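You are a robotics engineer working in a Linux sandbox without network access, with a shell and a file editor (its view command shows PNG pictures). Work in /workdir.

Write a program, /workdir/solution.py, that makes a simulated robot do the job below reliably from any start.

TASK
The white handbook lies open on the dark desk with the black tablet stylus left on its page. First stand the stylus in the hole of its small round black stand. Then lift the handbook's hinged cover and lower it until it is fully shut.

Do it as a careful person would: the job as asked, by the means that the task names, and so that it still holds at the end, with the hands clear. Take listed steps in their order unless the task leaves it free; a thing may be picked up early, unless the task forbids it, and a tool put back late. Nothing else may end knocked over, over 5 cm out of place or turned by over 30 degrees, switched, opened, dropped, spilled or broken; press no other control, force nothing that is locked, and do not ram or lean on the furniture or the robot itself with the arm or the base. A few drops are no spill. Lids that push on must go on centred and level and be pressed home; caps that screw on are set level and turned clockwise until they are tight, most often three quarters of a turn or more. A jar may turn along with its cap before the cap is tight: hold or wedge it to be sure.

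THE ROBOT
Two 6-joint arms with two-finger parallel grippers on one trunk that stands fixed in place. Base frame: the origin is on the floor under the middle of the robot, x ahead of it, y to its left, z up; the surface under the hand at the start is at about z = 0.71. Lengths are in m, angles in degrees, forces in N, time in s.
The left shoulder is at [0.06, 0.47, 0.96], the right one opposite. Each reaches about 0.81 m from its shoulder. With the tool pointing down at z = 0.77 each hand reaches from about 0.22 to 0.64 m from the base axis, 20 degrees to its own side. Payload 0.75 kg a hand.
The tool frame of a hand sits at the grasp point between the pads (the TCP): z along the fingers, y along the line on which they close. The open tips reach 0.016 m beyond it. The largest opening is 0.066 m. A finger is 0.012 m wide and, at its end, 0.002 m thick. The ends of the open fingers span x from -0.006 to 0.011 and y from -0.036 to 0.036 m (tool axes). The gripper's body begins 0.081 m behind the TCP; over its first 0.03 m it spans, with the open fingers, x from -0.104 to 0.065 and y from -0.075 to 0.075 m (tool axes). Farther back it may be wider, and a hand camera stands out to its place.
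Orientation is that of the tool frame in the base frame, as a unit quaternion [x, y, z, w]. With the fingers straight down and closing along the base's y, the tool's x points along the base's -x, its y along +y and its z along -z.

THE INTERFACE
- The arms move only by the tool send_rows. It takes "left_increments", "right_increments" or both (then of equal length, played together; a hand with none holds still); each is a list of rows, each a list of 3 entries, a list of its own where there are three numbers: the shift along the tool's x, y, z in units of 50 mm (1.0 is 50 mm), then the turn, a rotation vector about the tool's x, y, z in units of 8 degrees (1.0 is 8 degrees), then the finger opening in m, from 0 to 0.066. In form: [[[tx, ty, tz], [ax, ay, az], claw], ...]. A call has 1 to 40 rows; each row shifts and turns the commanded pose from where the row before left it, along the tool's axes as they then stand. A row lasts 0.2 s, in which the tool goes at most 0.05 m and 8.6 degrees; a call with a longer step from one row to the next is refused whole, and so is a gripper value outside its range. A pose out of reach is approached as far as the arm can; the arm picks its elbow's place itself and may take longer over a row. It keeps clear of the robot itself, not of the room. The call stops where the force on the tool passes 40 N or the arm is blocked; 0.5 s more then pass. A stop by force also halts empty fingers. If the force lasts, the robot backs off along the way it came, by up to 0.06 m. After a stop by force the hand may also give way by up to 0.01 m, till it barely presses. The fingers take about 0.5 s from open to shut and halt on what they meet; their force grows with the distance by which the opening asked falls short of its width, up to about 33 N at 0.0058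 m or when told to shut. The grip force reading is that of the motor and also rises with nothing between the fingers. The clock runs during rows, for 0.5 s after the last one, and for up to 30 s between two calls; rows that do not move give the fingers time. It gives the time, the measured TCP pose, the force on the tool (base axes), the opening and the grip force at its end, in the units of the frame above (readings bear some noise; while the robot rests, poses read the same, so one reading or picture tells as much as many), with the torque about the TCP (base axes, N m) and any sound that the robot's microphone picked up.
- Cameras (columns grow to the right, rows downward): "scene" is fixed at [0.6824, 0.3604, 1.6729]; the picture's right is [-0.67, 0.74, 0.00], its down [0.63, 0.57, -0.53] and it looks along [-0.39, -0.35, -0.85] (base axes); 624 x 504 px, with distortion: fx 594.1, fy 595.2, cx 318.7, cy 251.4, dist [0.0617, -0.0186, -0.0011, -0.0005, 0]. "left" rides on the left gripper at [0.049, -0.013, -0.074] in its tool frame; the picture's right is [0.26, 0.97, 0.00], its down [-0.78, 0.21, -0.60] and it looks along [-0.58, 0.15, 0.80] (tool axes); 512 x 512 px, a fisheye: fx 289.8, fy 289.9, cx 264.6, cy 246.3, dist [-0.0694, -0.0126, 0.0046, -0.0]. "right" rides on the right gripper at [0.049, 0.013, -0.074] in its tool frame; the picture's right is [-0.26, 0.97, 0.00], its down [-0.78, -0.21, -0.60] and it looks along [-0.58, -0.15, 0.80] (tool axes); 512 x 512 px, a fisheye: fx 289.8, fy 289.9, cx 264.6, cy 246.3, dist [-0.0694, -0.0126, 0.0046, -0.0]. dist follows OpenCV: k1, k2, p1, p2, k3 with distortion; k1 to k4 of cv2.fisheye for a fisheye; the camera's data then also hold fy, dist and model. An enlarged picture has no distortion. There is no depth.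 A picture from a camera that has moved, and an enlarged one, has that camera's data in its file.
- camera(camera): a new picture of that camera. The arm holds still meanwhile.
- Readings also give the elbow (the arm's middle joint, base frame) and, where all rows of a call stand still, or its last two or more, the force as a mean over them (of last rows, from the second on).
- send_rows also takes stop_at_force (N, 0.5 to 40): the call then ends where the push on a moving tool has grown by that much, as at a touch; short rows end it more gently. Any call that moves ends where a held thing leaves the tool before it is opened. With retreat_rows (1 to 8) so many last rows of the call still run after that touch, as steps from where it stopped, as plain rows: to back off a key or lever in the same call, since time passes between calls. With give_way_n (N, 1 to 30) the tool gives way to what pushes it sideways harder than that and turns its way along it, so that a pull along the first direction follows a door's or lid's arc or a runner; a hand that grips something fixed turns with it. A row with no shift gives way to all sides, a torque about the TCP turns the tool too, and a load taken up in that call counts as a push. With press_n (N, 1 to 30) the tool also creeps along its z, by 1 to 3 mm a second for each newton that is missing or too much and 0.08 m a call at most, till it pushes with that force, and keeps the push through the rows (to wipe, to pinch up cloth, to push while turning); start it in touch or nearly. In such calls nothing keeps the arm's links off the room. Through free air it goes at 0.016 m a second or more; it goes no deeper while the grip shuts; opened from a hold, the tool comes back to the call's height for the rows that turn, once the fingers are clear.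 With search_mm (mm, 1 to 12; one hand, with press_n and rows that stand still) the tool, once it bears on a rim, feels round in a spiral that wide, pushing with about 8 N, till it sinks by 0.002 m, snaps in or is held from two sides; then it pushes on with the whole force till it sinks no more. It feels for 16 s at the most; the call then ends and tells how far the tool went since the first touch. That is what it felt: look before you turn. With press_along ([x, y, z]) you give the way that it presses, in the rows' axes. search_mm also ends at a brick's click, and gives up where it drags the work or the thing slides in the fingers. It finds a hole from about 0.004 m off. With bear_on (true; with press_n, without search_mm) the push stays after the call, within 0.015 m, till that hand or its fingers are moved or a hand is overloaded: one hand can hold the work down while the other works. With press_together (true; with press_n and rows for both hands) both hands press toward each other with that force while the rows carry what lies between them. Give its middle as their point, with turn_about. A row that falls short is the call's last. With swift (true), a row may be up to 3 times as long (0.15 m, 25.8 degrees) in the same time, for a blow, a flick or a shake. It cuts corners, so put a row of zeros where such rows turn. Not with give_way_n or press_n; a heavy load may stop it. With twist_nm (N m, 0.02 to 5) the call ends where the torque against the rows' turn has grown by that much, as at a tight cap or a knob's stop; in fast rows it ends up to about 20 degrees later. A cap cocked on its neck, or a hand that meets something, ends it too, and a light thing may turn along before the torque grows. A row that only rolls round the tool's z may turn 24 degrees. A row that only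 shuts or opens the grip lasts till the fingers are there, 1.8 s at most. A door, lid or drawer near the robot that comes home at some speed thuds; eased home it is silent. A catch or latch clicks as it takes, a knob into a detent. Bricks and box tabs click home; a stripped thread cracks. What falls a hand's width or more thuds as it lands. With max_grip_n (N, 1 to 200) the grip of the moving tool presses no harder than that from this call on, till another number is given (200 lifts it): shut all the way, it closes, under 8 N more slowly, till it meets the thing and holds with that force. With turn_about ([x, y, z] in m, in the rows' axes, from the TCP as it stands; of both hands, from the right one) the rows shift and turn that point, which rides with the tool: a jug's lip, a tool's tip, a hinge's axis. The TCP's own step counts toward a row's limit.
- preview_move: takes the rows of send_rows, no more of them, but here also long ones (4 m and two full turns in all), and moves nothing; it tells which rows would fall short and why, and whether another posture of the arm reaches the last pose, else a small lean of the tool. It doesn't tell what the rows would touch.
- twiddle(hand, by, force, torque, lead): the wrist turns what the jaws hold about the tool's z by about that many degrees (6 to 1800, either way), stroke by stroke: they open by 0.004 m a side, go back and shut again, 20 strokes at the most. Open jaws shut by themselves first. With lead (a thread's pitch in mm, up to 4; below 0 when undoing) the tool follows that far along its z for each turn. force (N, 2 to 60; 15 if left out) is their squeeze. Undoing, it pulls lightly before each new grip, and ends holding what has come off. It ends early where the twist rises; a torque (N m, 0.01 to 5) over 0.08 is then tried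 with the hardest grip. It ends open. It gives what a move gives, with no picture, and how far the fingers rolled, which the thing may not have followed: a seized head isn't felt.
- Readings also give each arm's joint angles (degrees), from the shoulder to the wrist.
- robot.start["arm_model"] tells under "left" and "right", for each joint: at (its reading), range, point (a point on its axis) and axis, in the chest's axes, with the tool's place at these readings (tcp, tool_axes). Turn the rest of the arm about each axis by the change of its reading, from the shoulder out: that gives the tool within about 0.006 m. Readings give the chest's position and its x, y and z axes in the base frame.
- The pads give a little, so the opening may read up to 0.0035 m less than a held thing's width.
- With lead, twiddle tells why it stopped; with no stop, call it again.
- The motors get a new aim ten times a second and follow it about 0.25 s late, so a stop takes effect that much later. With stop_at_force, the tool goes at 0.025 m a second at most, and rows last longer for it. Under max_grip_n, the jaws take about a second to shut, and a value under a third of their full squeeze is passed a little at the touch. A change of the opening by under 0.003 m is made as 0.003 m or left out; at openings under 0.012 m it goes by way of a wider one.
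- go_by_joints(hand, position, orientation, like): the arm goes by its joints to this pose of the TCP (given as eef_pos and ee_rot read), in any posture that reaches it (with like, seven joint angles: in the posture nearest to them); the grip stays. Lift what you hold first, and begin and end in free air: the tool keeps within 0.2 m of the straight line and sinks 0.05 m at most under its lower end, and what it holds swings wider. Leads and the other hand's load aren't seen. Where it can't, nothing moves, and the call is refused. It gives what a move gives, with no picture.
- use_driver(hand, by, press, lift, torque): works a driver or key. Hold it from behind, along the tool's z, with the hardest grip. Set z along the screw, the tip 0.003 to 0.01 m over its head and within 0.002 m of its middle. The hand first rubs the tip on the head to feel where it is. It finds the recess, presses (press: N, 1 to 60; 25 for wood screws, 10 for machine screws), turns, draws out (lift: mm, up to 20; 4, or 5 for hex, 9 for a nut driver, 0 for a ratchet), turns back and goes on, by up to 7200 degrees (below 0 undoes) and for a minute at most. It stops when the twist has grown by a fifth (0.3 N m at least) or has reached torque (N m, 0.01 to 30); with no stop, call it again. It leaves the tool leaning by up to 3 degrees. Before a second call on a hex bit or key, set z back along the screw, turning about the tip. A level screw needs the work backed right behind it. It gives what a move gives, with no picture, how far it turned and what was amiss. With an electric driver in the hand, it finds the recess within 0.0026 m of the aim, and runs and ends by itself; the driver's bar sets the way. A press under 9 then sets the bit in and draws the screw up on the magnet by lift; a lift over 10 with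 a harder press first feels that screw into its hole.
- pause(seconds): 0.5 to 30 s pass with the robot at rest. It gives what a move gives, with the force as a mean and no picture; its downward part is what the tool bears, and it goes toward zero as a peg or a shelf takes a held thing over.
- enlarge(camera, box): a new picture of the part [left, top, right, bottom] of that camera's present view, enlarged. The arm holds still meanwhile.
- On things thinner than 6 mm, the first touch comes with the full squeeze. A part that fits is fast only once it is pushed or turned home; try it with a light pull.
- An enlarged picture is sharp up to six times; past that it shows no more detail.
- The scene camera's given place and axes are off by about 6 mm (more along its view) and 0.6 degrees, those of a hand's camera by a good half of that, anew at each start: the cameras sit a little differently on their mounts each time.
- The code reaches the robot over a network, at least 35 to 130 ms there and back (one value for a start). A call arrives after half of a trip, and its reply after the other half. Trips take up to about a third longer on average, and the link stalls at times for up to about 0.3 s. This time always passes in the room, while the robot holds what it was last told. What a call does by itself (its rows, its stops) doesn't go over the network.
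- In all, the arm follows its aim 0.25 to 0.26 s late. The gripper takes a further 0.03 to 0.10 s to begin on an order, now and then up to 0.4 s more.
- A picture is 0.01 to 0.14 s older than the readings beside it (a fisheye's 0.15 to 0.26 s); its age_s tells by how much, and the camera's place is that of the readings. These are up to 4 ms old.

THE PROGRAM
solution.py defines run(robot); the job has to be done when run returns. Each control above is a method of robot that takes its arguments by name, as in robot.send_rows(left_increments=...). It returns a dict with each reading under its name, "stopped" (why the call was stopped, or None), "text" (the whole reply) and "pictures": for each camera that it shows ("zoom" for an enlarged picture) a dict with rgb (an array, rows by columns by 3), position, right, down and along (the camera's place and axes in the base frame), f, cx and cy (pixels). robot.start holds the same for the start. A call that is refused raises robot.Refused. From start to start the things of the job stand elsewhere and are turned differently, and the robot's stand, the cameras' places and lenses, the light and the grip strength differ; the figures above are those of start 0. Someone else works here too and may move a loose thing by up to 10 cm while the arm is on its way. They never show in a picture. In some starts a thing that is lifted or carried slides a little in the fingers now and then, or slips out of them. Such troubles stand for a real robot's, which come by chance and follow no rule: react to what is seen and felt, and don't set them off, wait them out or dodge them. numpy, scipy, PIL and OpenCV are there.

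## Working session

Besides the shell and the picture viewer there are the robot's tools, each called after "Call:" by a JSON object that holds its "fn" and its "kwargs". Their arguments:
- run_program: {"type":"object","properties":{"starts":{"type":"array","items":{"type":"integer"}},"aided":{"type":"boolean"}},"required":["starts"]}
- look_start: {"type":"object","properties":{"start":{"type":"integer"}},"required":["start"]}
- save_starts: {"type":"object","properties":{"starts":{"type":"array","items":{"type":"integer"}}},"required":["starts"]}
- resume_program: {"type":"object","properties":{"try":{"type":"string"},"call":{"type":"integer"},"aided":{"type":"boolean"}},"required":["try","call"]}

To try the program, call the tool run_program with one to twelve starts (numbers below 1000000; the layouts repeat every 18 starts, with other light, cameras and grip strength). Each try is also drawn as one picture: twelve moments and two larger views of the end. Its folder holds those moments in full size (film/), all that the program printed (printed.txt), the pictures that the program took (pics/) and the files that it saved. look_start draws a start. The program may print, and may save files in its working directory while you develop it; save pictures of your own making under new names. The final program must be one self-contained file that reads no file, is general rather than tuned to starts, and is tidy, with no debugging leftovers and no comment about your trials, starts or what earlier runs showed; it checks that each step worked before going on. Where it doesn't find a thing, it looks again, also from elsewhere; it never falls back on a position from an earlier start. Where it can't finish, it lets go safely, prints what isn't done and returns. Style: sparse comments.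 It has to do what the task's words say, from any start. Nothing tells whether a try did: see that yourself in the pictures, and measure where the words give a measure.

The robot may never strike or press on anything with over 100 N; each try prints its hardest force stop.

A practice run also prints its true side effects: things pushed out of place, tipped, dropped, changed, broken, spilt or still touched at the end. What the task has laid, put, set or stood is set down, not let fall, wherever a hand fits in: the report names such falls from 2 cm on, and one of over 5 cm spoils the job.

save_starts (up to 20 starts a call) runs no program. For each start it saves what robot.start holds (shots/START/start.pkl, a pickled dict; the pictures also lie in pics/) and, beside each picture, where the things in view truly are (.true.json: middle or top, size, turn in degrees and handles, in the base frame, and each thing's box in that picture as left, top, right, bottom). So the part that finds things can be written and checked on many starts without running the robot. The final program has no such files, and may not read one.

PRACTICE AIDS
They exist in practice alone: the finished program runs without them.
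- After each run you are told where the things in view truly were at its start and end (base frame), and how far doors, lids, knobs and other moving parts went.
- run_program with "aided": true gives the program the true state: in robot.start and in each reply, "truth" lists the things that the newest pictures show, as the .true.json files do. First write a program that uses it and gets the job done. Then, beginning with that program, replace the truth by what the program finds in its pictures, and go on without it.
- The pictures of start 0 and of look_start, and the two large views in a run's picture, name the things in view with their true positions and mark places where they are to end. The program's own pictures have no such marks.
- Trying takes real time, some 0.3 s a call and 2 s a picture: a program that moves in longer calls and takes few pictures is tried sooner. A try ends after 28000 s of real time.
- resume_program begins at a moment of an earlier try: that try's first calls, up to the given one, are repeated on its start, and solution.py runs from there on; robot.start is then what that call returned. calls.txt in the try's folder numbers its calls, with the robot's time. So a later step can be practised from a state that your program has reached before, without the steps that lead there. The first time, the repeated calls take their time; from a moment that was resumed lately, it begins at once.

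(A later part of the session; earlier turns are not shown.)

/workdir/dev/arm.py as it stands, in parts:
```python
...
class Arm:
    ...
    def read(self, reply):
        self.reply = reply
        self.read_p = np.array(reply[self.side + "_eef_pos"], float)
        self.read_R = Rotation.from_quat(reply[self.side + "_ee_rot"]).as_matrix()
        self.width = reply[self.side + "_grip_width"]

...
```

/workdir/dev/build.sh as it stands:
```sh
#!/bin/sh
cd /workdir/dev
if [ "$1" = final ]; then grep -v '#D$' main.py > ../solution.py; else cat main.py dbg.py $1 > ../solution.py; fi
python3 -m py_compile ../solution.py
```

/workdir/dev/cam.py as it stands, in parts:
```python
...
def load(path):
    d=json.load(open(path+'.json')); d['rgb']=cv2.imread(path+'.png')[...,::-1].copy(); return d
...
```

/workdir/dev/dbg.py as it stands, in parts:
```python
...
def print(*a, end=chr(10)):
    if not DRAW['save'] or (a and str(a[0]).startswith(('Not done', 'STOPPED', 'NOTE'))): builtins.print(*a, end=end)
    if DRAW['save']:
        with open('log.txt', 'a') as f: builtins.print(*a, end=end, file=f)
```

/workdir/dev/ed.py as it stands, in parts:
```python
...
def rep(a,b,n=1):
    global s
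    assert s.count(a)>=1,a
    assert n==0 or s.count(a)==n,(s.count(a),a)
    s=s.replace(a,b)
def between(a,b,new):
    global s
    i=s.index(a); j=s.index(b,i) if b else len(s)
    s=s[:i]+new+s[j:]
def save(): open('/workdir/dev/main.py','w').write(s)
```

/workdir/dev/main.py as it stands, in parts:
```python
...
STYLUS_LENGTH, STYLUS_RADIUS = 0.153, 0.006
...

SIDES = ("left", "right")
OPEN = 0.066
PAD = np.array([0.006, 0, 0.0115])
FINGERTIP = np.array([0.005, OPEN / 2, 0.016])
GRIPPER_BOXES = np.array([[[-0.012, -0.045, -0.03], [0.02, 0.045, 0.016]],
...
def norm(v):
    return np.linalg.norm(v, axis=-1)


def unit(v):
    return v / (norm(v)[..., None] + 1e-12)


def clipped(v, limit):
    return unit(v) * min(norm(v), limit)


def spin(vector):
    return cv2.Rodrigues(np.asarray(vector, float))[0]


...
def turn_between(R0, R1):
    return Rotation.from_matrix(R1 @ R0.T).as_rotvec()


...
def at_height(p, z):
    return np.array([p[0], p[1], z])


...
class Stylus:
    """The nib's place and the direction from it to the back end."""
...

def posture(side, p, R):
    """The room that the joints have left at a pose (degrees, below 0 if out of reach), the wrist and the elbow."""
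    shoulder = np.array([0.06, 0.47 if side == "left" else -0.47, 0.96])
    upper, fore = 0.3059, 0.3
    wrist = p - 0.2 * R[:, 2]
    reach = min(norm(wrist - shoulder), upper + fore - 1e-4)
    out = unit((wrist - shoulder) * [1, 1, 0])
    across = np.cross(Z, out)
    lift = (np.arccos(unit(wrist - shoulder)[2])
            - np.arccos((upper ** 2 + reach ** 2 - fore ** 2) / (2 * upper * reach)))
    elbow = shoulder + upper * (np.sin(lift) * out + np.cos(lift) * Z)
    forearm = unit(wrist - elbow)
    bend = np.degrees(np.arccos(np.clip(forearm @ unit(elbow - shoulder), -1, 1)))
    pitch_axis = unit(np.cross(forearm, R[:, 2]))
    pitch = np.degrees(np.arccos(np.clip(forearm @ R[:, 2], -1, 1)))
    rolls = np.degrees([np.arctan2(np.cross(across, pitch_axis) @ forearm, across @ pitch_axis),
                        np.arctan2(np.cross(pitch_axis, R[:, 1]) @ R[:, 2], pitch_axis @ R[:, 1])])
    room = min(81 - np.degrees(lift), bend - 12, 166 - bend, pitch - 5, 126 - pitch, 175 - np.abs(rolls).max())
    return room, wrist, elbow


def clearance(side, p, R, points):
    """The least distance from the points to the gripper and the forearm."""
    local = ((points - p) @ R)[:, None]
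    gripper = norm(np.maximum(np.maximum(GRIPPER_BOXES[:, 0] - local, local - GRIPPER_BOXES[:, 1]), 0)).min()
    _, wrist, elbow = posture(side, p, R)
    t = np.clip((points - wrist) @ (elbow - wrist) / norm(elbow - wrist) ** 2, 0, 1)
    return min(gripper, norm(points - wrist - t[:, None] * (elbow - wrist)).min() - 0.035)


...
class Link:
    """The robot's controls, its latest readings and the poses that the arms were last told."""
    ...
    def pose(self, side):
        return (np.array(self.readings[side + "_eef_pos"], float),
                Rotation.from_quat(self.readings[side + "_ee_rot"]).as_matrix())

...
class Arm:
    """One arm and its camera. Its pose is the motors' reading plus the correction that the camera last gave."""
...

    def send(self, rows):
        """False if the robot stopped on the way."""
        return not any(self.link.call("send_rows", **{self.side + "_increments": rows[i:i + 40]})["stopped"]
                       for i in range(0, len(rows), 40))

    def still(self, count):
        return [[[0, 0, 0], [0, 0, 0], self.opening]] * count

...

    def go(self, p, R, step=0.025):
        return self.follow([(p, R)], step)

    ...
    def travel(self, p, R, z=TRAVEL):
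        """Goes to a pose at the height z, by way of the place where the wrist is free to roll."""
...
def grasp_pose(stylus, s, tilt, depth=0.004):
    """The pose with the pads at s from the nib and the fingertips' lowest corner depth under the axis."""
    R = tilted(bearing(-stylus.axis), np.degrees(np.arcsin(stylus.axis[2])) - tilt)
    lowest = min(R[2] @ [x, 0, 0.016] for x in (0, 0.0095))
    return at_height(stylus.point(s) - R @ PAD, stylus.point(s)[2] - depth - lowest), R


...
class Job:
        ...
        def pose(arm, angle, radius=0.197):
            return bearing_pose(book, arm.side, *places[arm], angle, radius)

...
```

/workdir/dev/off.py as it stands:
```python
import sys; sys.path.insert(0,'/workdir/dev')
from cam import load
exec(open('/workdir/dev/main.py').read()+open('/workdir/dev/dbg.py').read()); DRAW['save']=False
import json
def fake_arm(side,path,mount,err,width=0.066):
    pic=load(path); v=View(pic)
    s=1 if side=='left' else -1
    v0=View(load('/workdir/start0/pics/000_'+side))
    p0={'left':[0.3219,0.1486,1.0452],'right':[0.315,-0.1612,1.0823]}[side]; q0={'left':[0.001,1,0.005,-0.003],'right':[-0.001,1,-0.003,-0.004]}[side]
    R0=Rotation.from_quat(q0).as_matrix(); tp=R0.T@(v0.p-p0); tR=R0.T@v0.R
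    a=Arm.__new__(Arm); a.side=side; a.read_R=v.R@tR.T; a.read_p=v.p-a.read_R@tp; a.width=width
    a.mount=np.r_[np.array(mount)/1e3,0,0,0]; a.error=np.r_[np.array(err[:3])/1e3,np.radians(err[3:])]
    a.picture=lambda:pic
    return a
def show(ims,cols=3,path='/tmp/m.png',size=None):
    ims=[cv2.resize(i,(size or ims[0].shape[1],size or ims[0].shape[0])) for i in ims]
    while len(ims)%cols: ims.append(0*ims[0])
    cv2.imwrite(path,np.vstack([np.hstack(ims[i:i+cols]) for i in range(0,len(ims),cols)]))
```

```bash
cd /workdir && cat > dev/t19.py <<'EOF'
exec(open('/workdir/dev/off.py').read())
for mid in ([0.389,0.016,0.7295],[0.349,0.0065,0.7295],[0.3426,0.0213,0.7295],[0.294,0.013,0.7295],[0.344,-0.038,0.7295]):
    sty=Stylus(np.array(mid)+STYLUS_LENGTH/2*X,-X)
    p,R=grasp_pose(sty,0.075,35)
    print(p*1e3,[(z,round(posture('right',at_height(p,z),R)[0],1), round(norm(posture('right',at_height(p,z),R)[1]-[0.06,-0.47,0.96]),3)) for z in (0.745,0.8,0.85,0.89,1.0,1.05)])
EOF
python3 dev/t19.py
cat > dev/r_oor.py <<'EOF'

def run(robot):
    link=Link(robot); a=Arm(link,'right')
    sty=Stylus(np.array([0.389,0.016,0.7295])+STYLUS_LENGTH/2*X,-X)
    p,R=grasp_pose(sty,0.075,35)
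    old=link.call
    def call(c,**k):
        r=old(c,**k); builtins.print(c, 'cmd',link.commands['right'][0]*1e3,'read',a.read_p*1e3, r.get('right_joint angles'), [k for k in r if 'short' in k or 'reach' in k], r['text'][:420].replace(chr(10),' | ')); return r
    link.call=call
    a.opening=0.034
    a.travel(p+0.1*Z,R,0.89)
    a.go(a.p,a.R)
EOF
sh dev/build.sh r_oor.py
```

```text
[388.8  16.  744.1] [(0.745, 13.5, 0.534), (0.8, 19.9, 0.531), (0.85, 24.7, 0.534), (0.89, 27.9, 0.539), (1.0, 28.3, 0.569), (1.05, 15.4, 0.589)]
[348.8   6.5 744.1] [(0.745, 17.6, 0.51), (0.8, 24.2, 0.507), (0.85, 29.4, 0.51), (0.89, 32.8, 0.516), (1.0, 38.2, 0.547), (1.05, 29.1, 0.567)]
[342.4  21.3 744.1] [(0.745, 15.6, 0.522), (0.8, 22.1, 0.519), (0.85, 27.1, 0.522), (0.89, 30.4, 0.528), (1.0, 34.0, 0.558), (1.05, 23.0, 0.578)]
[293.8  13.  744.1] [(0.745, 19.1, 0.5), (0.8, 25.9, 0.497), (0.85, 31.1, 0.5), (0.89, 34.6, 0.506), (1.0, 40.5, 0.538), (1.05, 33.6, 0.558)]
[343.8 -38.  744.1] [(0.745, 23.9, 0.467), (0.8, 31.0, 0.464), (0.85, 36.7, 0.467), (0.89, 40.6, 0.473), (1.0, 47.6, 0.507), (1.05, 46.4, 0.529)]
```

Call:
{"fn": "resume_program", "kwargs": {"try": "runs/017_start1", "call": 14, "aided": true}}

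```text
start 1: the program ran to its end; ended at 25 s after 3 calls; force stops 0; side effects: none; picture: runs/018_start1/film.png
truly, at the start (base frame, m): stylus middle [0.394, 0.012, 0.73], turned -90.0 degrees; pen stand middle [0.307, -0.194, 0.723], turned -151.0 degrees; handbook cover middle [0.44, 0.269, 0.744], turned to 170.0 degrees (shut 0.0, open 170.0); handbook middle [0.44, 0.05, 0.717], turned -90.0 degrees; felt cleaning block middle [0.61, 0.25, 0.726], turned -78.0 degrees; low d piano key middle [0.625, -0.095, 0.734], turned to -0.0 degrees (shut 0.0, open 4.0); low c piano key middle [0.626, -0.072, 0.734], turned to -0.0 degrees (shut 0.0, open 4.0); low e piano key middle [0.633, -0.117, 0.734], turned to -0.0 degrees (shut 0.0, open 4.0); low f piano key middle [0.635, -0.135, 0.734], turned to -0.0 degrees (shut 0.0, open 4.0); low g piano key middle [0.634, -0.158, 0.734], turned to -0.0 degrees (shut 0.0, open 4.0); low c sharp piano key middle [0.648, -0.081, 0.739], turned to -0.0 degrees (shut 0.0, open 4.0); low a piano key middle [0.637, -0.18, 0.734], turned to -0.0 degrees (shut 0.0, open 4.0); low d sharp piano key middle [0.651, -0.102, 0.739], turned to -0.0 degrees (shut 0.0, open 4.0); test button middle [0.632, 0.385, 0.746], slid to -0.0 (shut 0.0, open 0.002); low f sharp piano key middle [0.657, -0.144, 0.739], turned to -0.0 degrees (shut 0.0, open 4.0); low b piano key middle [0.645, -0.202, 0.734], turned to -0.0 degrees (shut 0.0, open 4.0)
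truly, at the end (base frame, m): stylus middle [0.394, 0.012, 0.73], turned -90.0 degrees; pen stand middle [0.307, -0.194, 0.723], turned -151.0 degrees; handbook cover middle [0.44, 0.269, 0.744], turned to 170.0 degrees (shut 0.0, open 170.0); handbook middle [0.44, 0.05, 0.717], turned -90.0 degrees; low c piano key middle [0.626, -0.072, 0.734], turned to -0.0 degrees (shut 0.0, open 4.0); low d piano key middle [0.625, -0.095, 0.734], turned to -0.0 degrees (shut 0.0, open 4.0); low e piano key middle [0.633, -0.117, 0.734], turned to -0.0 degrees (shut 0.0, open 4.0); low f piano key middle [0.635, -0.135, 0.734], turned to -0.0 degrees (shut 0.0, open 4.0); low g piano key middle [0.634, -0.158, 0.734], turned to -0.0 degrees (shut 0.0, open 4.0); ctrl key middle [0.693, 0.023, 0.718], slid to -0.0 (shut 0.0, open 0.002); fn key middle [0.697, -0.001, 0.718], slid to -0.0 (shut 0.0, open 0.002); felt cleaning block middle [0.61, 0.25, 0.726], turned -78.0 degrees; low a piano key middle [0.637, -0.18, 0.734], turned to -0.0 degrees (shut 0.0, open 4.0); alt key middle [0.7, -0.026, 0.718], slid to -0.0 (shut 0.0, open 0.002); shift key middle [0.714, 0.019, 0.72], slid to -0.0 (shut 0.0, open 0.002); low b piano key middle [0.645, -0.202, 0.734], turned to -0.0 degrees (shut 0.0, open 4.0)
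truly, parts that move: handbook cover turns from 0 (shut) to 170 (open) degrees: 170 at the start, 170 to 170 on the way, 170 at the end; low d piano key turns from 0 (shut) to 4 (open) degrees: -0 at the start, -0 to -0 on the way, -0 at the end; low c piano key turns from 0 (shut) to 4 (open) degrees: -0 at the start, -0 to -0 on the way, -0 at the end; low e piano key turns from 0 (shut) to 4 (open) degrees: -0 at the start, -0 to -0 on the way, -0 at the end; low f piano key turns from 0 (shut) to 4 (open) degrees: -0 at the start, -0 to -0 on the way, -0 at the end; low g piano key turns from 0 (shut) to 4 (open) degrees: -0 at the start, -0 to -0 on the way, -0 at the end; low c sharp piano key turns from 0 (shut) to 4 (open) degrees: -0 at the start, -0 to -0 on the way, -0 at the end; low a piano key turns from 0 (shut) to 4 (open) degrees: -0 at the start, -0 to -0 on the way, -0 at the end
send_rows cmd [388.8  16.  890. ] read [389.4  12.2 897.2] [66.0, 40.3, 0.0, 67.2, -36.7, 61.4, 80.9] [] time: 22.4 | left_eef_pos: [0.3352, 0.2489, 1.054] | left_ee_rot: [0.001, 1.0, -0.009, 0.004] | left_wrist_force: [4.7, -3.7, -2.4] | left_torque: [-0.02, -0.13, -0.03] | left_grip_width: 0.0659 | left_finger_force: 0.1 | left_joint angles: [38.5, -1.9, 0.0, 93.4, 0.5, 87.5, 38.4] | left_elbow: [0.0989, 0.4391, 1.2621] | right_eef_pos: [0.3894, 0.0122, 0.8972] | right_ee_rot: [0.001, 0.953, 0.005, 0.304] | right_wrist_force: [-7.0, -18.6,
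send_rows cmd [388.2  19.8 836.9] read [391.7  16.7 848.7] [66.1, 45.6, 0.0, 67.2, -38.6, 58.0, 84.7] [] time: 23.8 | left_eef_pos: [0.3351, 0.2488, 1.0542] | left_ee_rot: [0.001, 1.0, -0.009, 0.004] | left_wrist_force: [3.8, -3.6, -1.5] | left_torque: [-0.03, -0.12, -0.03] | left_grip_width: 0.0659 | left_finger_force: 0.1 | left_joint angles: [38.5, -1.9, 0.0, 93.4, 0.5, 87.5, 38.4] | left_elbow: [0.0989, 0.4391, 1.2621] | right_eef_pos: [0.3917, 0.0167, 0.8487] | right_ee_rot: [0.002, 0.953, 0.0, 0.304] | right_wrist_force: [-1.6, -3.9, 4
send_rows cmd [388.2  19.8 836.9] read [391.6  16.8 848.4] [66.1, 45.6, 0.0, 67.2, -38.6, 57.9, 84.7] [] time: 24.9 | left_eef_pos: [0.3351, 0.2488, 1.0543] | left_ee_rot: [0.001, 1.0, -0.009, 0.004] | left_wrist_force: [4.9, -3.6, -1.8] | left_mean force: [4.72, -3.15, -1.21] | left_torque: [0.0, -0.07, -0.01] | left_grip_width: 0.0659 | left_finger_force: 0.1 | left_joint angles: [38.5, -1.9, 0.0, 93.4, 0.5, 87.5, 38.4] | left_elbow: [0.0989, 0.4391, 1.2621] | right_eef_pos: [0.3916, 0.0168, 0.8484] | right_ee_rot: [0.002, 0.953, 0.0, 0.30
```

```bash
cd /workdir && cat > dev/r_oor.py <<'EOF'

def run(robot):
    link=Link(robot); a=Arm(link,'right')
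    old=link.call
    def call(c,**k):
        r=old(c,**k); builtins.print(c, 'cmd',link.commands['right'][0]*1e3,'read',a.read_p*1e3, np.degrees(turn_between(a.read_R,link.commands['right'][1])), r.get('right_joint angles'), 'room',round(posture('right',a.read_p,a.read_R)[0],1), r['stopped'], [k for k in r if not k.startswith(('left','right'))], [l for l in r['text'].split(chr(10)) if not l.startswith(('left','right','time','chest'))]); return r
    link.call=call
    def raw(d,n):
        p,R=link.commands['right']; link.commands['right']=p+d,R
        a.send([[(R.T@d/n/0.05).tolist(),[0,0,0],0.066]]*n+a.still(1))
    raw(0*Z,1)
    raw(0.15*Z,10)
    raw(-0.03*Z,3)
    raw(-0.03*Z,3)
    raw(-0.1*Y,4)
    builtins.print(robot.preview_move(right_increments=[[[0,4,0],[0,0,0],0.066]])['text'])
    raw(0.2*Y,8)
    raw(-0.2*Y,8)
EOF
sh dev/build.sh r_oor.py
```

```text
(no output)
```

Call:
{"fn": "resume_program", "kwargs": {"try": "runs/017_start1", "call": 9}}

```text
start 1: the program ran to its end; ended at 23 s after 8 calls; force stops 0; side effects: none; picture: runs/019_start1/film.png
truly, at the start (base frame, m): stylus middle [0.394, 0.012, 0.73], turned -90.0 degrees; pen stand middle [0.307, -0.194, 0.723], turned -151.0 degrees; handbook cover middle [0.44, 0.269, 0.744], turned to 170.0 degrees (shut 0.0, open 170.0); handbook middle [0.44, 0.05, 0.717], turned -90.0 degrees; felt cleaning block middle [0.61, 0.25, 0.726], turned -78.0 degrees; low d piano key middle [0.625, -0.095, 0.734], turned to -0.0 degrees (shut 0.0, open 4.0); low c piano key middle [0.626, -0.072, 0.734], turned to -0.0 degrees (shut 0.0, open 4.0); low e piano key middle [0.633, -0.117, 0.734], turned to -0.0 degrees (shut 0.0, open 4.0); low f piano key middle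 [0.635, -0.135, 0.734], turned to -0.0 degrees (shut 0.0, open 4.0); low g piano key middle [0.634, -0.158, 0.734], turned to -0.0 degrees (shut 0.0, open 4.0); low c sharp piano key middle [0.648, -0.081, 0.739], turned to -0.0 degrees (shut 0.0, open 4.0); low a piano key middle [0.637, -0.18, 0.734], turned to -0.0 degrees (shut 0.0, open 4.0); low d sharp piano key middle [0.651, -0.102, 0.739], turned to -0.0 degrees (shut 0.0, open 4.0); test button middle [0.632, 0.385, 0.746], slid to -0.0 (shut 0.0, open 0.002); low f sharp piano key middle [0.657, -0.144, 0.739], turned to -0.0 degrees (shut 0.0, open 4.0); low b piano key middle [0.645, -0.202, 0.734], turned to -0.0 degrees (shut 0.0, open 4.0)
truly, at the end (base frame, m): stylus middle [0.394, 0.012, 0.73], turned -90.0 degrees; pen stand middle [0.307, -0.194, 0.723], turned -151.0 degrees; handbook cover middle [0.44, 0.269, 0.744], turned to 170.0 degrees (shut 0.0, open 170.0); handbook middle [0.44, 0.05, 0.717], turned -90.0 degrees; low d piano key middle [0.625, -0.095, 0.734], turned to -0.0 degrees (shut 0.0, open 4.0); low g piano key middle [0.634, -0.158, 0.734], turned to -0.0 degrees (shut 0.0, open 4.0); low e piano key middle [0.633, -0.117, 0.734], turned to -0.0 degrees (shut 0.0, open 4.0); low f piano key middle [0.635, -0.135, 0.734], turned to -0.0 degrees (shut 0.0, open 4.0); low a piano key middle [0.637, -0.18, 0.734], turned to -0.0 degrees (shut 0.0, open 4.0); low c piano key middle [0.626, -0.072, 0.734], turned to -0.0 degrees (shut 0.0, open 4.0); low b piano key middle [0.645, -0.202, 0.734], turned to -0.0 degrees (shut 0.0, open 4.0); low d sharp piano key middle [0.651, -0.102, 0.739], turned to -0.0 degrees (shut 0.0, open 4.0); high c piano key middle [0.648, -0.22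, 0.734], turned to -0.0 degrees (shut 0.0, open 4.0); low f sharp piano key middle [0.657, -0.144, 0.739], turned to -0.0 degrees (shut 0.0, open 4.0); low c sharp piano key middle [0.648, -0.081, 0.739], turned to -0.0 degrees (shut 0.0, open 4.0); low g sharp piano key middle [0.66, -0.165, 0.739], turned to -0.0 degrees (shut 0.0, open 4.0)
truly, parts that move: handbook cover turns from 0 (shut) to 170 (open) degrees: 170 at the start, 170 to 170 on the way, 170 at the end; low d piano key turns from 0 (shut) to 4 (open) degrees: -0 at the start, -0 to -0 on the way, -0 at the end; low c piano key turns from 0 (shut) to 4 (open) degrees: -0 at the start, -0 to -0 on the way, -0 at the end; low e piano key turns from 0 (shut) to 4 (open) degrees: -0 at the start, -0 to -0 on the way, -0 at the end; low f piano key turns from 0 (shut) to 4 (open) degrees: -0 at the start, -0 to -0 on the way, -0 at the end; low g piano key turns from 0 (shut) to 4 (open) degrees: -0 at the start, -0 to -0 on the way, -0 at the end; low c sharp piano key turns from 0 (shut) to 4 (open) degrees: -0 at the start, -0 to -0 on the way, -0 at the end; low a piano key turns from 0 (shut) to 4 (open) degrees: -0 at the start, -0 to -0 on the way, -0 at the end
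send_rows cmd [378.4  28.  876.6] read [378.2  27.8 874.3] [ 0.2 -0.  -0. ] [57.5, 66.0, 0.0, 15.1, -0.2, 100.0, 57.5] room -9.1 None ['stopped', 'text', 'time', 'chest position', 'chest axes', 'pictures'] []
send_rows cmd [ 378.4   28.  1026.6] read [377.   25.7 888.4] [ 0.1 -0.  -0. ] [57.5, 65.2, 0.0, 14.0, -0.2, 101.8, 57.5] room -9.9 None ['stopped', 'text', 'time', 'chest position', 'chest axes', 'pictures'] []
send_rows cmd [378.4  28.  996.6] read [374.7  23.2 847.1] [ 1.  -0.7  0. ] [57.5, 62.1, 0.0, 28.1, -0.2, 92.1, 57.5] room 5.2 None ['stopped', 'text', 'time', 'chest position', 'chest axes', 'pictures'] []
send_rows cmd [378.4  28.  966.6] read [376.1  25.5 829.8] [ 0.2 -0.  -0.1] [57.5, 61.8, 0.0, 31.9, -0.2, 87.5, 57.5] room 8.1 None ['stopped', 'text', 'time', 'chest position', 'chest axes', 'pictures'] []
send_rows cmd [378.4 -72.  966.6] read [374.1 -73.8 824. ] [ 0.7 -0.7 -0.1] [51.7, 40.5, 0.0, 74.3, -0.2, 67.0, 51.7] room 29.3 None ['stopped', 'text', 'time', 'chest position', 'chest axes', 'pictures'] []
right hand would fall short: row 1 (row 1: joint 2 at its end (1 is at the shoulder); short by 0.086 m and 0.0 degrees; no clear posture reaches the last pose from here)
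send_rows cmd [378.4 128.  966.6] read [379.1  39.8 843.9] [-1.1  0.7 -0. ] [58.0, 69.4, 0.0, 14.2, -0.2, 96.0, 58.0] room -9.9 None ['stopped', 'text', 'time', 'chest position', 'chest axes', 'pictures'] []
send_rows cmd [378.4 -72.  966.6] read [ 374.1 -159.2  824.5] [ 0.2 -0.7 -0.1] [44.7, 29.3, 0.0, 94.8, 0.0, 57.5, 44.7] room 40.5 None ['stopped', 'text', 'time', 'chest position', 'chest axes', 'pictures'] []
```

```bash
cd /workdir && cat dev/ed.py && cat > /tmp/e.py <<'EOF'
exec(open('/workdir/dev/ed.py').read())
rep('''SIDES = ("left", "right")
''','''SIDES = ("left", "right")
SHOULDERS = {"left": np.array([0.06, 0.47, 0.96]), "right": np.array([0.06, -0.47, 0.96])}
UPPER_ARM, FOREARM, HAND, STRETCH = 0.3059, 0.3, 0.2, 0.592
''')
between('def posture(side, p, R):','def clearance(','''def posture(side, p, R):
    """The room that the joints have left at a pose (degrees, below 0 if out of reach), the wrist and the elbow."""
    shoulder, wrist = SHOULDERS[side], p - HAND * R[:, 2]
    reach = min(norm(wrist - shoulder), STRETCH + 0.01)
    out = unit((wrist - shoulder) * [1, 1, 0])
    across = np.cross(Z, out)
    lift = (np.arccos(unit(wrist - shoulder)[2])
            - np.arccos((UPPER_ARM ** 2 + reach ** 2 - FOREARM ** 2) / (2 * UPPER_ARM * reach)))
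    elbow = shoulder + UPPER_ARM * (np.sin(lift) * out + np.cos(lift) * Z)
    forearm = unit(wrist - elbow)
    bend = np.degrees(np.arccos(np.clip(forearm @ unit(elbow - shoulder), -1, 1)))
    pitch_axis = unit(np.cross(forearm, R[:, 2]))
    pitch = np.degrees(np.arccos(np.clip(forearm @ R[:, 2], -1, 1)))
    rolls = np.degrees([np.arctan2(np.cross(across, pitch_axis) @ forearm, across @ pitch_axis),
                        np.arctan2(np.cross(pitch_axis, R[:, 1]) @ R[:, 2], pitch_axis @ R[:, 1])])
    room = min(81 - np.degrees(lift), 700 * (STRETCH - reach), 166 - bend, pitch - 5, 126 - pitch,
               175 - np.abs(rolls).max())
    return room, wrist, elbow


def drawn_in(side, p, R):
    """The pose, moved toward the shoulder if the arm cannot stretch that far."""
    return SHOULDERS[side] + clipped(p - HAND * R[:, 2] - SHOULDERS[side], STRETCH) + HAND * R[:, 2], R


''')
between('    def send(self, rows):','    def go(self, p, R','''    def send(self, commands):
        """Sends a row for each commanded pose. False if the robot stopped or fell short on the way."""
        for i in range(0, len(commands), 40):
            poses = [self.link.commands[self.side]] + commands[i:i + 40]
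            rows = [[((q - p) @ R / 0.05).tolist(), (np.degrees(turn_between(R, Q)) @ R / 8).tolist(), self.opening]
                    for (p, R), (q, Q) in zip(poses, poses[1:])]
            if self.link.call("send_rows", **{self.side + "_increments": rows})["stopped"]:
                return False
            p, R = poses[-1]
            short = norm(p - self.read_p) > 0.05 or norm(turn_between(R, self.read_R)) > 0.2
            print('STOPPED short', self.side, p * 1e3, self.read_p * 1e3) if short else None  #D
            self.link.commands[self.side] = self.link.pose(self.side) if short else (p, R)
            if short:
                return False
        return True

    def grip(self, opening):
        self.opening = opening
        return self.send([self.link.commands[self.side]] * 4)

    def follow(self, poses, step=0.025):
        """Moves through poses. The command keeps the lead that it has over the soft joints."""
        commands, (p, R) = [], self.link.commands[self.side]
        lead = clipped(p - self.read_p, 0.035) - self.error[:3]
        lean = spin(clipped(turn_between(self.read_R, R), 0.07)) @ spin(-self.error[3:])
        for goal_p, goal_R in poses:
            shift, turn = goal_p + lead - p, turn_between(R, lean @ goal_R)
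            n = int(max(norm(shift) / step, norm(turn) / min(6 * step, 0.12))) + 1
            commands += [drawn_in(self.side, p + t * shift, spin(t * turn) @ R) for t in np.arange(1, n + 1) / n]
            p, R = commands[-1]
        return self.send(commands + commands[-1:])

''')
save()
EOF
python3 /tmp/e.py && python3 dev/t18.py | grep -v "lookouts" | cut -c1-150; python3 - <<'EOF'
import pickle
for n in range(18):
    s=pickle.load(open(f'/workdir/shots/{n}/start.pkl','rb')); print(s['chest position'], s['chest axes'][0], s['right_eef_pos'], s['left_eef_pos'])
EOF
```

```text
s=open('/workdir/dev/main.py').read()
def rep(a,b,n=1):
    global s
    assert s.count(a)>=1,a
    assert n==0 or s.count(a)==n,(s.count(a),a)
    s=s.replace(a,b)
def between(a,b,new):
    global s
    i=s.index(a); j=s.index(b,i) if b else len(s)
    s=s[:i]+new+s[j:]
def save(): open('/workdir/dev/main.py','w').write(s)
0 book [390.   0.   0.] stand [ 491. -262.  710.] stylus [344. -38. 730.] -90.0
   cover plan 0.03 -0.06 0.0 room 28 gap 0.043
   grasp (0.07500000000000001, 35.0) flipped (0.115, 10.0)
   watch 4 [array([ 320.,    0., 1020.]), array([320.,   0., 900.]), array([ 390.,  100., 1020.]), array([460., 100., 900.])]
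1 book [440.  50.   0.] stand [ 307. -194.  710.] stylus [394.  12. 730.] -90.0
   cover plan 0.06 -0.03 0.0 room 15 gap 0.045
   grasp (0.07500000000000001, 35.0) flipped None
   watch 4 [array([ 300.,   10., 1020.]), array([300.,  10., 900.]), array([370.,  10., 960.]), array([370., 100., 900.])]
2 book [390.   0.   0.] stand [ 490. -245.  710.] stylus [344. -37. 730.] -90.0
   cover plan 0.03 -0.06 0.0 room 28 gap 0.039
   grasp (0.07500000000000001, 35.0) flipped (0.115, 10.0)
   watch 4 [array([ 320.,    0., 1020.]), array([ 460.,  100., 1020.]), array([250., -40., 960.]), array([390.,   0., 900.])]
3 book [340.   0.   0.] stand [ 371. -263.  710.] stylus [294. -38. 730.] -90.0
   cover plan -0.03 0.06 20.0 room 18 gap 0.028
   grasp (0.07500000000000001, 35.0) flipped (0.07500000000000001, 25.0)
   watch 4 [array([340., -40., 960.]), array([ 200.,  -40., 1020.]), array([410.,  50., 960.]), array([270., -40., 900.])]
4 book [390.  50.   0.] stand [ 435. -194.  710.] stylus [344.  13. 730.] -90.0
   cover plan 0.015 -0.075 -20.0 room 5 gap 0.031
   grasp (0.07500000000000001, 35.0) flipped None
   watch 4 [array([ 320.,   10., 1020.]), array([ 390.,  100., 1020.]), array([250.,  10., 960.]), array([460.,  50., 900.])]
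5 book [390.   0.   0.] stand [ 466. -202.  710.] stylus [344. -38. 730.] -90.0
   cover plan 0.015 -0.075 -10.0 room 16 gap 0.041
   grasp (0.07500000000000001, 35.0) flipped (0.115, 10.0)
   watch 4 [array([ 320.,    0., 1020.]), array([ 460.,  100., 1020.]), array([250., -40., 960.]), array([390.,   0., 900.])]
6 book [390.   0.   0.] stand [ 398. -293.  710.] stylus [344. -38. 730.] -90.0
   cover plan 0.015 -0.075 0.0 room 26 gap 0.031
   grasp (0.07500000000000001, 35.0) flipped (0.115, 10.0)
   watch 4 [array([ 250.,  -40., 1020.]), array([ 390.,   50., 1020.]), array([320., -40., 900.]), array([390.,  50., 900.])]
7 book [340.   0.   0.] stand [ 241. -258.  710.] stylus [294. -38. 730.] -90.0
   cover plan -0.075 0.015 0.0 room 30 gap 0.062
   grasp (0.07500000000000001, 35.0) flipped (0.07500000000000001, 25.0)
   watch 4 [array([ 200.,  -40., 1020.]), array([270., -40., 960.]), array([200., -40., 900.]), array([340., -40., 900.])]
8 book [390.   0.   0.] stand [ 428. -183.  710.] stylus [344. -37. 730.] -90.0
   cover plan 0.015 -0.075 -20.0 room 6 gap 0.017
   grasp (0.07500000000000001, 35.0) flipped (0.115, 10.0)
   watch 4 [array([ 390.,   50., 1020.]), array([ 250.,    0., 1020.]), array([320.,  50., 960.]), array([460., 100., 960.])]
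9 book [340.   0.   0.] stand [ 243. -171.  710.] stylus [294. -38. 730.] -90.0
   cover plan -0.075 0.015 0.0 room 30 gap 0.04
   grasp (0.07500000000000001, 35.0) flipped (0.07500000000000001, 25.0)
   watch 4 [array([200., -40., 960.]), array([270.,   0., 960.]), array([340.,   0., 960.]), array([200.,   0., 900.])]
10 book [340.  50.   0.] stand [ 416. -138.  710.] stylus [294.  13. 730.] -90.0
   cover plan 0.015 -0.075 0.0 room 19 gap 0.027
   grasp (0.07500000000000001, 35.0) flipped None
   watch 4 [array([340.,  10., 960.]), array([410.,  50., 960.]), array([ 200.,   10., 1020.]), array([340.,  50., 900.])]
11 book [390.   0.   0.] stand [ 489. -175.  710.] stylus [344. -38. 730.] -90.0
   cover plan 0.03 -0.06 0.0 room 28 gap 0.038
   grasp (0.07500000000000001, 35.0) flipped (0.115, 10.0)
   watch 4 [array([ 320.,    0., 1020.]), array([390.,  50., 960.]), array([250., -40., 960.]), array([320.,   0., 900.])]
12 book [390.   0.   0.] stand [ 458. -342.  710.] stylus [344. -38. 730.] -90.0
   cover plan 0.075 -0.015 0.0 room 30 gap 0.04
   grasp (0.07500000000000001, 35.0) flipped (0.115, 10.0)
   watch 4 [array([ 250.,  -40., 1020.]), array([320., -40., 900.]), array([ 390.,   50., 1020.]), array([390., 100., 900.])]
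13 book [390.  50.   0.] stand [ 293. -149.  710.] stylus [344.  13. 730.] -90.0
   cover plan -0.075 0.015 0.0 room 17 gap 0.04
   grasp (0.07500000000000001, 35.0) flipped None
   watch 4 [array([320.,  10., 960.]), array([250.,  10., 960.]), array([390.,  50., 960.]), array([320.,  50., 900.])]
14 book [390.   0.   0.] stand [ 387. -250.  710.] stylus [344. -38. 730.] -90.0
   cover plan -0.015 0.075 0.0 room 14 gap 0.035
   grasp (0.07500000000000001, 35.0) flipped (0.115, 10.0)
   watch 4 [array([ 320.,    0., 1020.]), array([250., -40., 960.]), array([390., -40., 900.]), array([250., 100., 960.])]
15 book [340. -50.   0.] stand [ 389. -239.  710.] stylus [294. -87. 730.] -90.0
   cover plan 0.015 -0.075 -10.0 room 13 gap 0.014
   grasp (0.07500000000000001, 35.0) flipped (0.07500000000000001, 30.0)
   watch 4 [array([ 270.,    0., 1020.]), array([200., -90., 960.]), array([410.,  50., 960.]), array([340.,   0., 900.])]
16 book [390.   0.   0.] stand [ 431. -332.  710.] stylus [344. -38. 730.] -90.0
   cover plan 0.075 -0.015 -10.0 room 22 gap 0.04
   grasp (0.07500000000000001, 35.0) flipped (0.115, 10.0)
   watch 4 [array([ 250.,  -40., 1020.]), array([ 390.,   50., 1020.]), array([320., -40., 900.]), array([460.,   0., 900.])]
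17 book [390.  50.   0.] stand [ 381. -272.  710.] stylus [344.  13. 730.] -90.0
   cover plan 0.015 -0.075 -10.0 room 15 gap 0.047
   grasp (0.07500000000000001, 35.0) flipped None
   watch 4 [array([ 320.,   10., 1020.]), array([ 460.,  100., 1020.]), array([320.,  10., 900.]), array([390., 150., 900.])]
[0.0001, -0.0, 0.9598] [1.0, -0.0002, 0.0] [0.315, -0.1612, 1.0823] [0.3219, 0.1486, 1.0452]
[-0.0001, 0.0, 0.9599] [1.0, -0.0002, 0.0] [0.3368, -0.1093, 1.0452] [0.3632, 0.2072, 1.0459]
[-0.0001, -0.0002, 0.9601] [1.0, 0.0, 0.0] [0.2595, -0.1292, 1.1035] [0.3301, 0.1283, 1.0456]
[0.0, -0.0001, 0.9599] [1.0, -0.0002, 0.0] [0.3221, -0.147, 1.0447] [0.2696, 0.1083, 1.0807]
[-0.0, -0.0001, 0.96] [1.0, 0.0, 0.0] [0.3411, -0.0955, 1.0442] [0.3394, 0.2446, 1.0842]
[0.0, 0.0001, 0.9599] [1.0, -0.0002, 0.0] [0.2724, -0.0985, 1.1024] [0.3237, 0.1442, 1.0454]
[0.0001, -0.0, 0.96] [1.0, -0.0002, 0.0] [0.3168, -0.1583, 1.0458] [0.32, 0.1517, 1.0449]
[0.0, 0.0001, 0.9601] [1.0, -0.0002, 0.0] [0.3364, -0.1109, 1.0445] [0.2758, 0.092, 1.101]
[0.0, -0.0, 0.9599] [1.0, 0.0, 0.0] [0.3325, -0.1211, 1.0454] [0.3238, 0.1438, 1.0453]
[-0.0001, 0.0, 0.9601] [1.0, -0.0002, 0.0] [0.341, -0.0916, 1.0446] [0.3167, 0.1584, 1.0452]
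[0.0003, -0.0, 0.96] [1.0, 0.0, 0.0] [0.2859, -0.0451, 1.0441] [0.3368, 0.2485, 1.0463]
[0.0, 0.0001, 0.9602] [1.0, -0.0002, 0.0] [0.3403, -0.097, 1.0443] [0.2644, 0.1202, 1.0986]
[-0.0002, 0.0001, 0.9601] [1.0, -0.0002, 0.0] [0.313, -0.1661, 1.1179] [0.265, 0.1187, 1.0992]
[0.0, 0.0001, 0.96] [1.0, 0.0, 0.0] [0.2857, -0.0462, 1.0444] [0.3621, 0.2099, 1.0456]
[0.0001, -0.0, 0.96] [1.0, -0.0002, 0.0] [0.3222, -0.1469, 1.0455] [0.2638, 0.1207, 1.0919]
[-0.0, -0.0001, 0.9598] [1.0, 0.0, 0.0] [0.2968, -0.1942, 1.136] [0.2775, 0.0847, 1.0837]
[-0.0, 0.0001, 0.9601] [1.0, -0.0002, 0.0] [0.3676, -0.2, 1.0455] [0.3287, 0.132, 1.0451]
[0.0, 0.0, 0.96] [1.0, 0.0, 0.0] [0.3335, -0.1187, 1.0449] [0.3192, 0.1533, 1.0691]
```

```bash
cd /workdir && sh dev/build.sh
```

```text
(no output)
```

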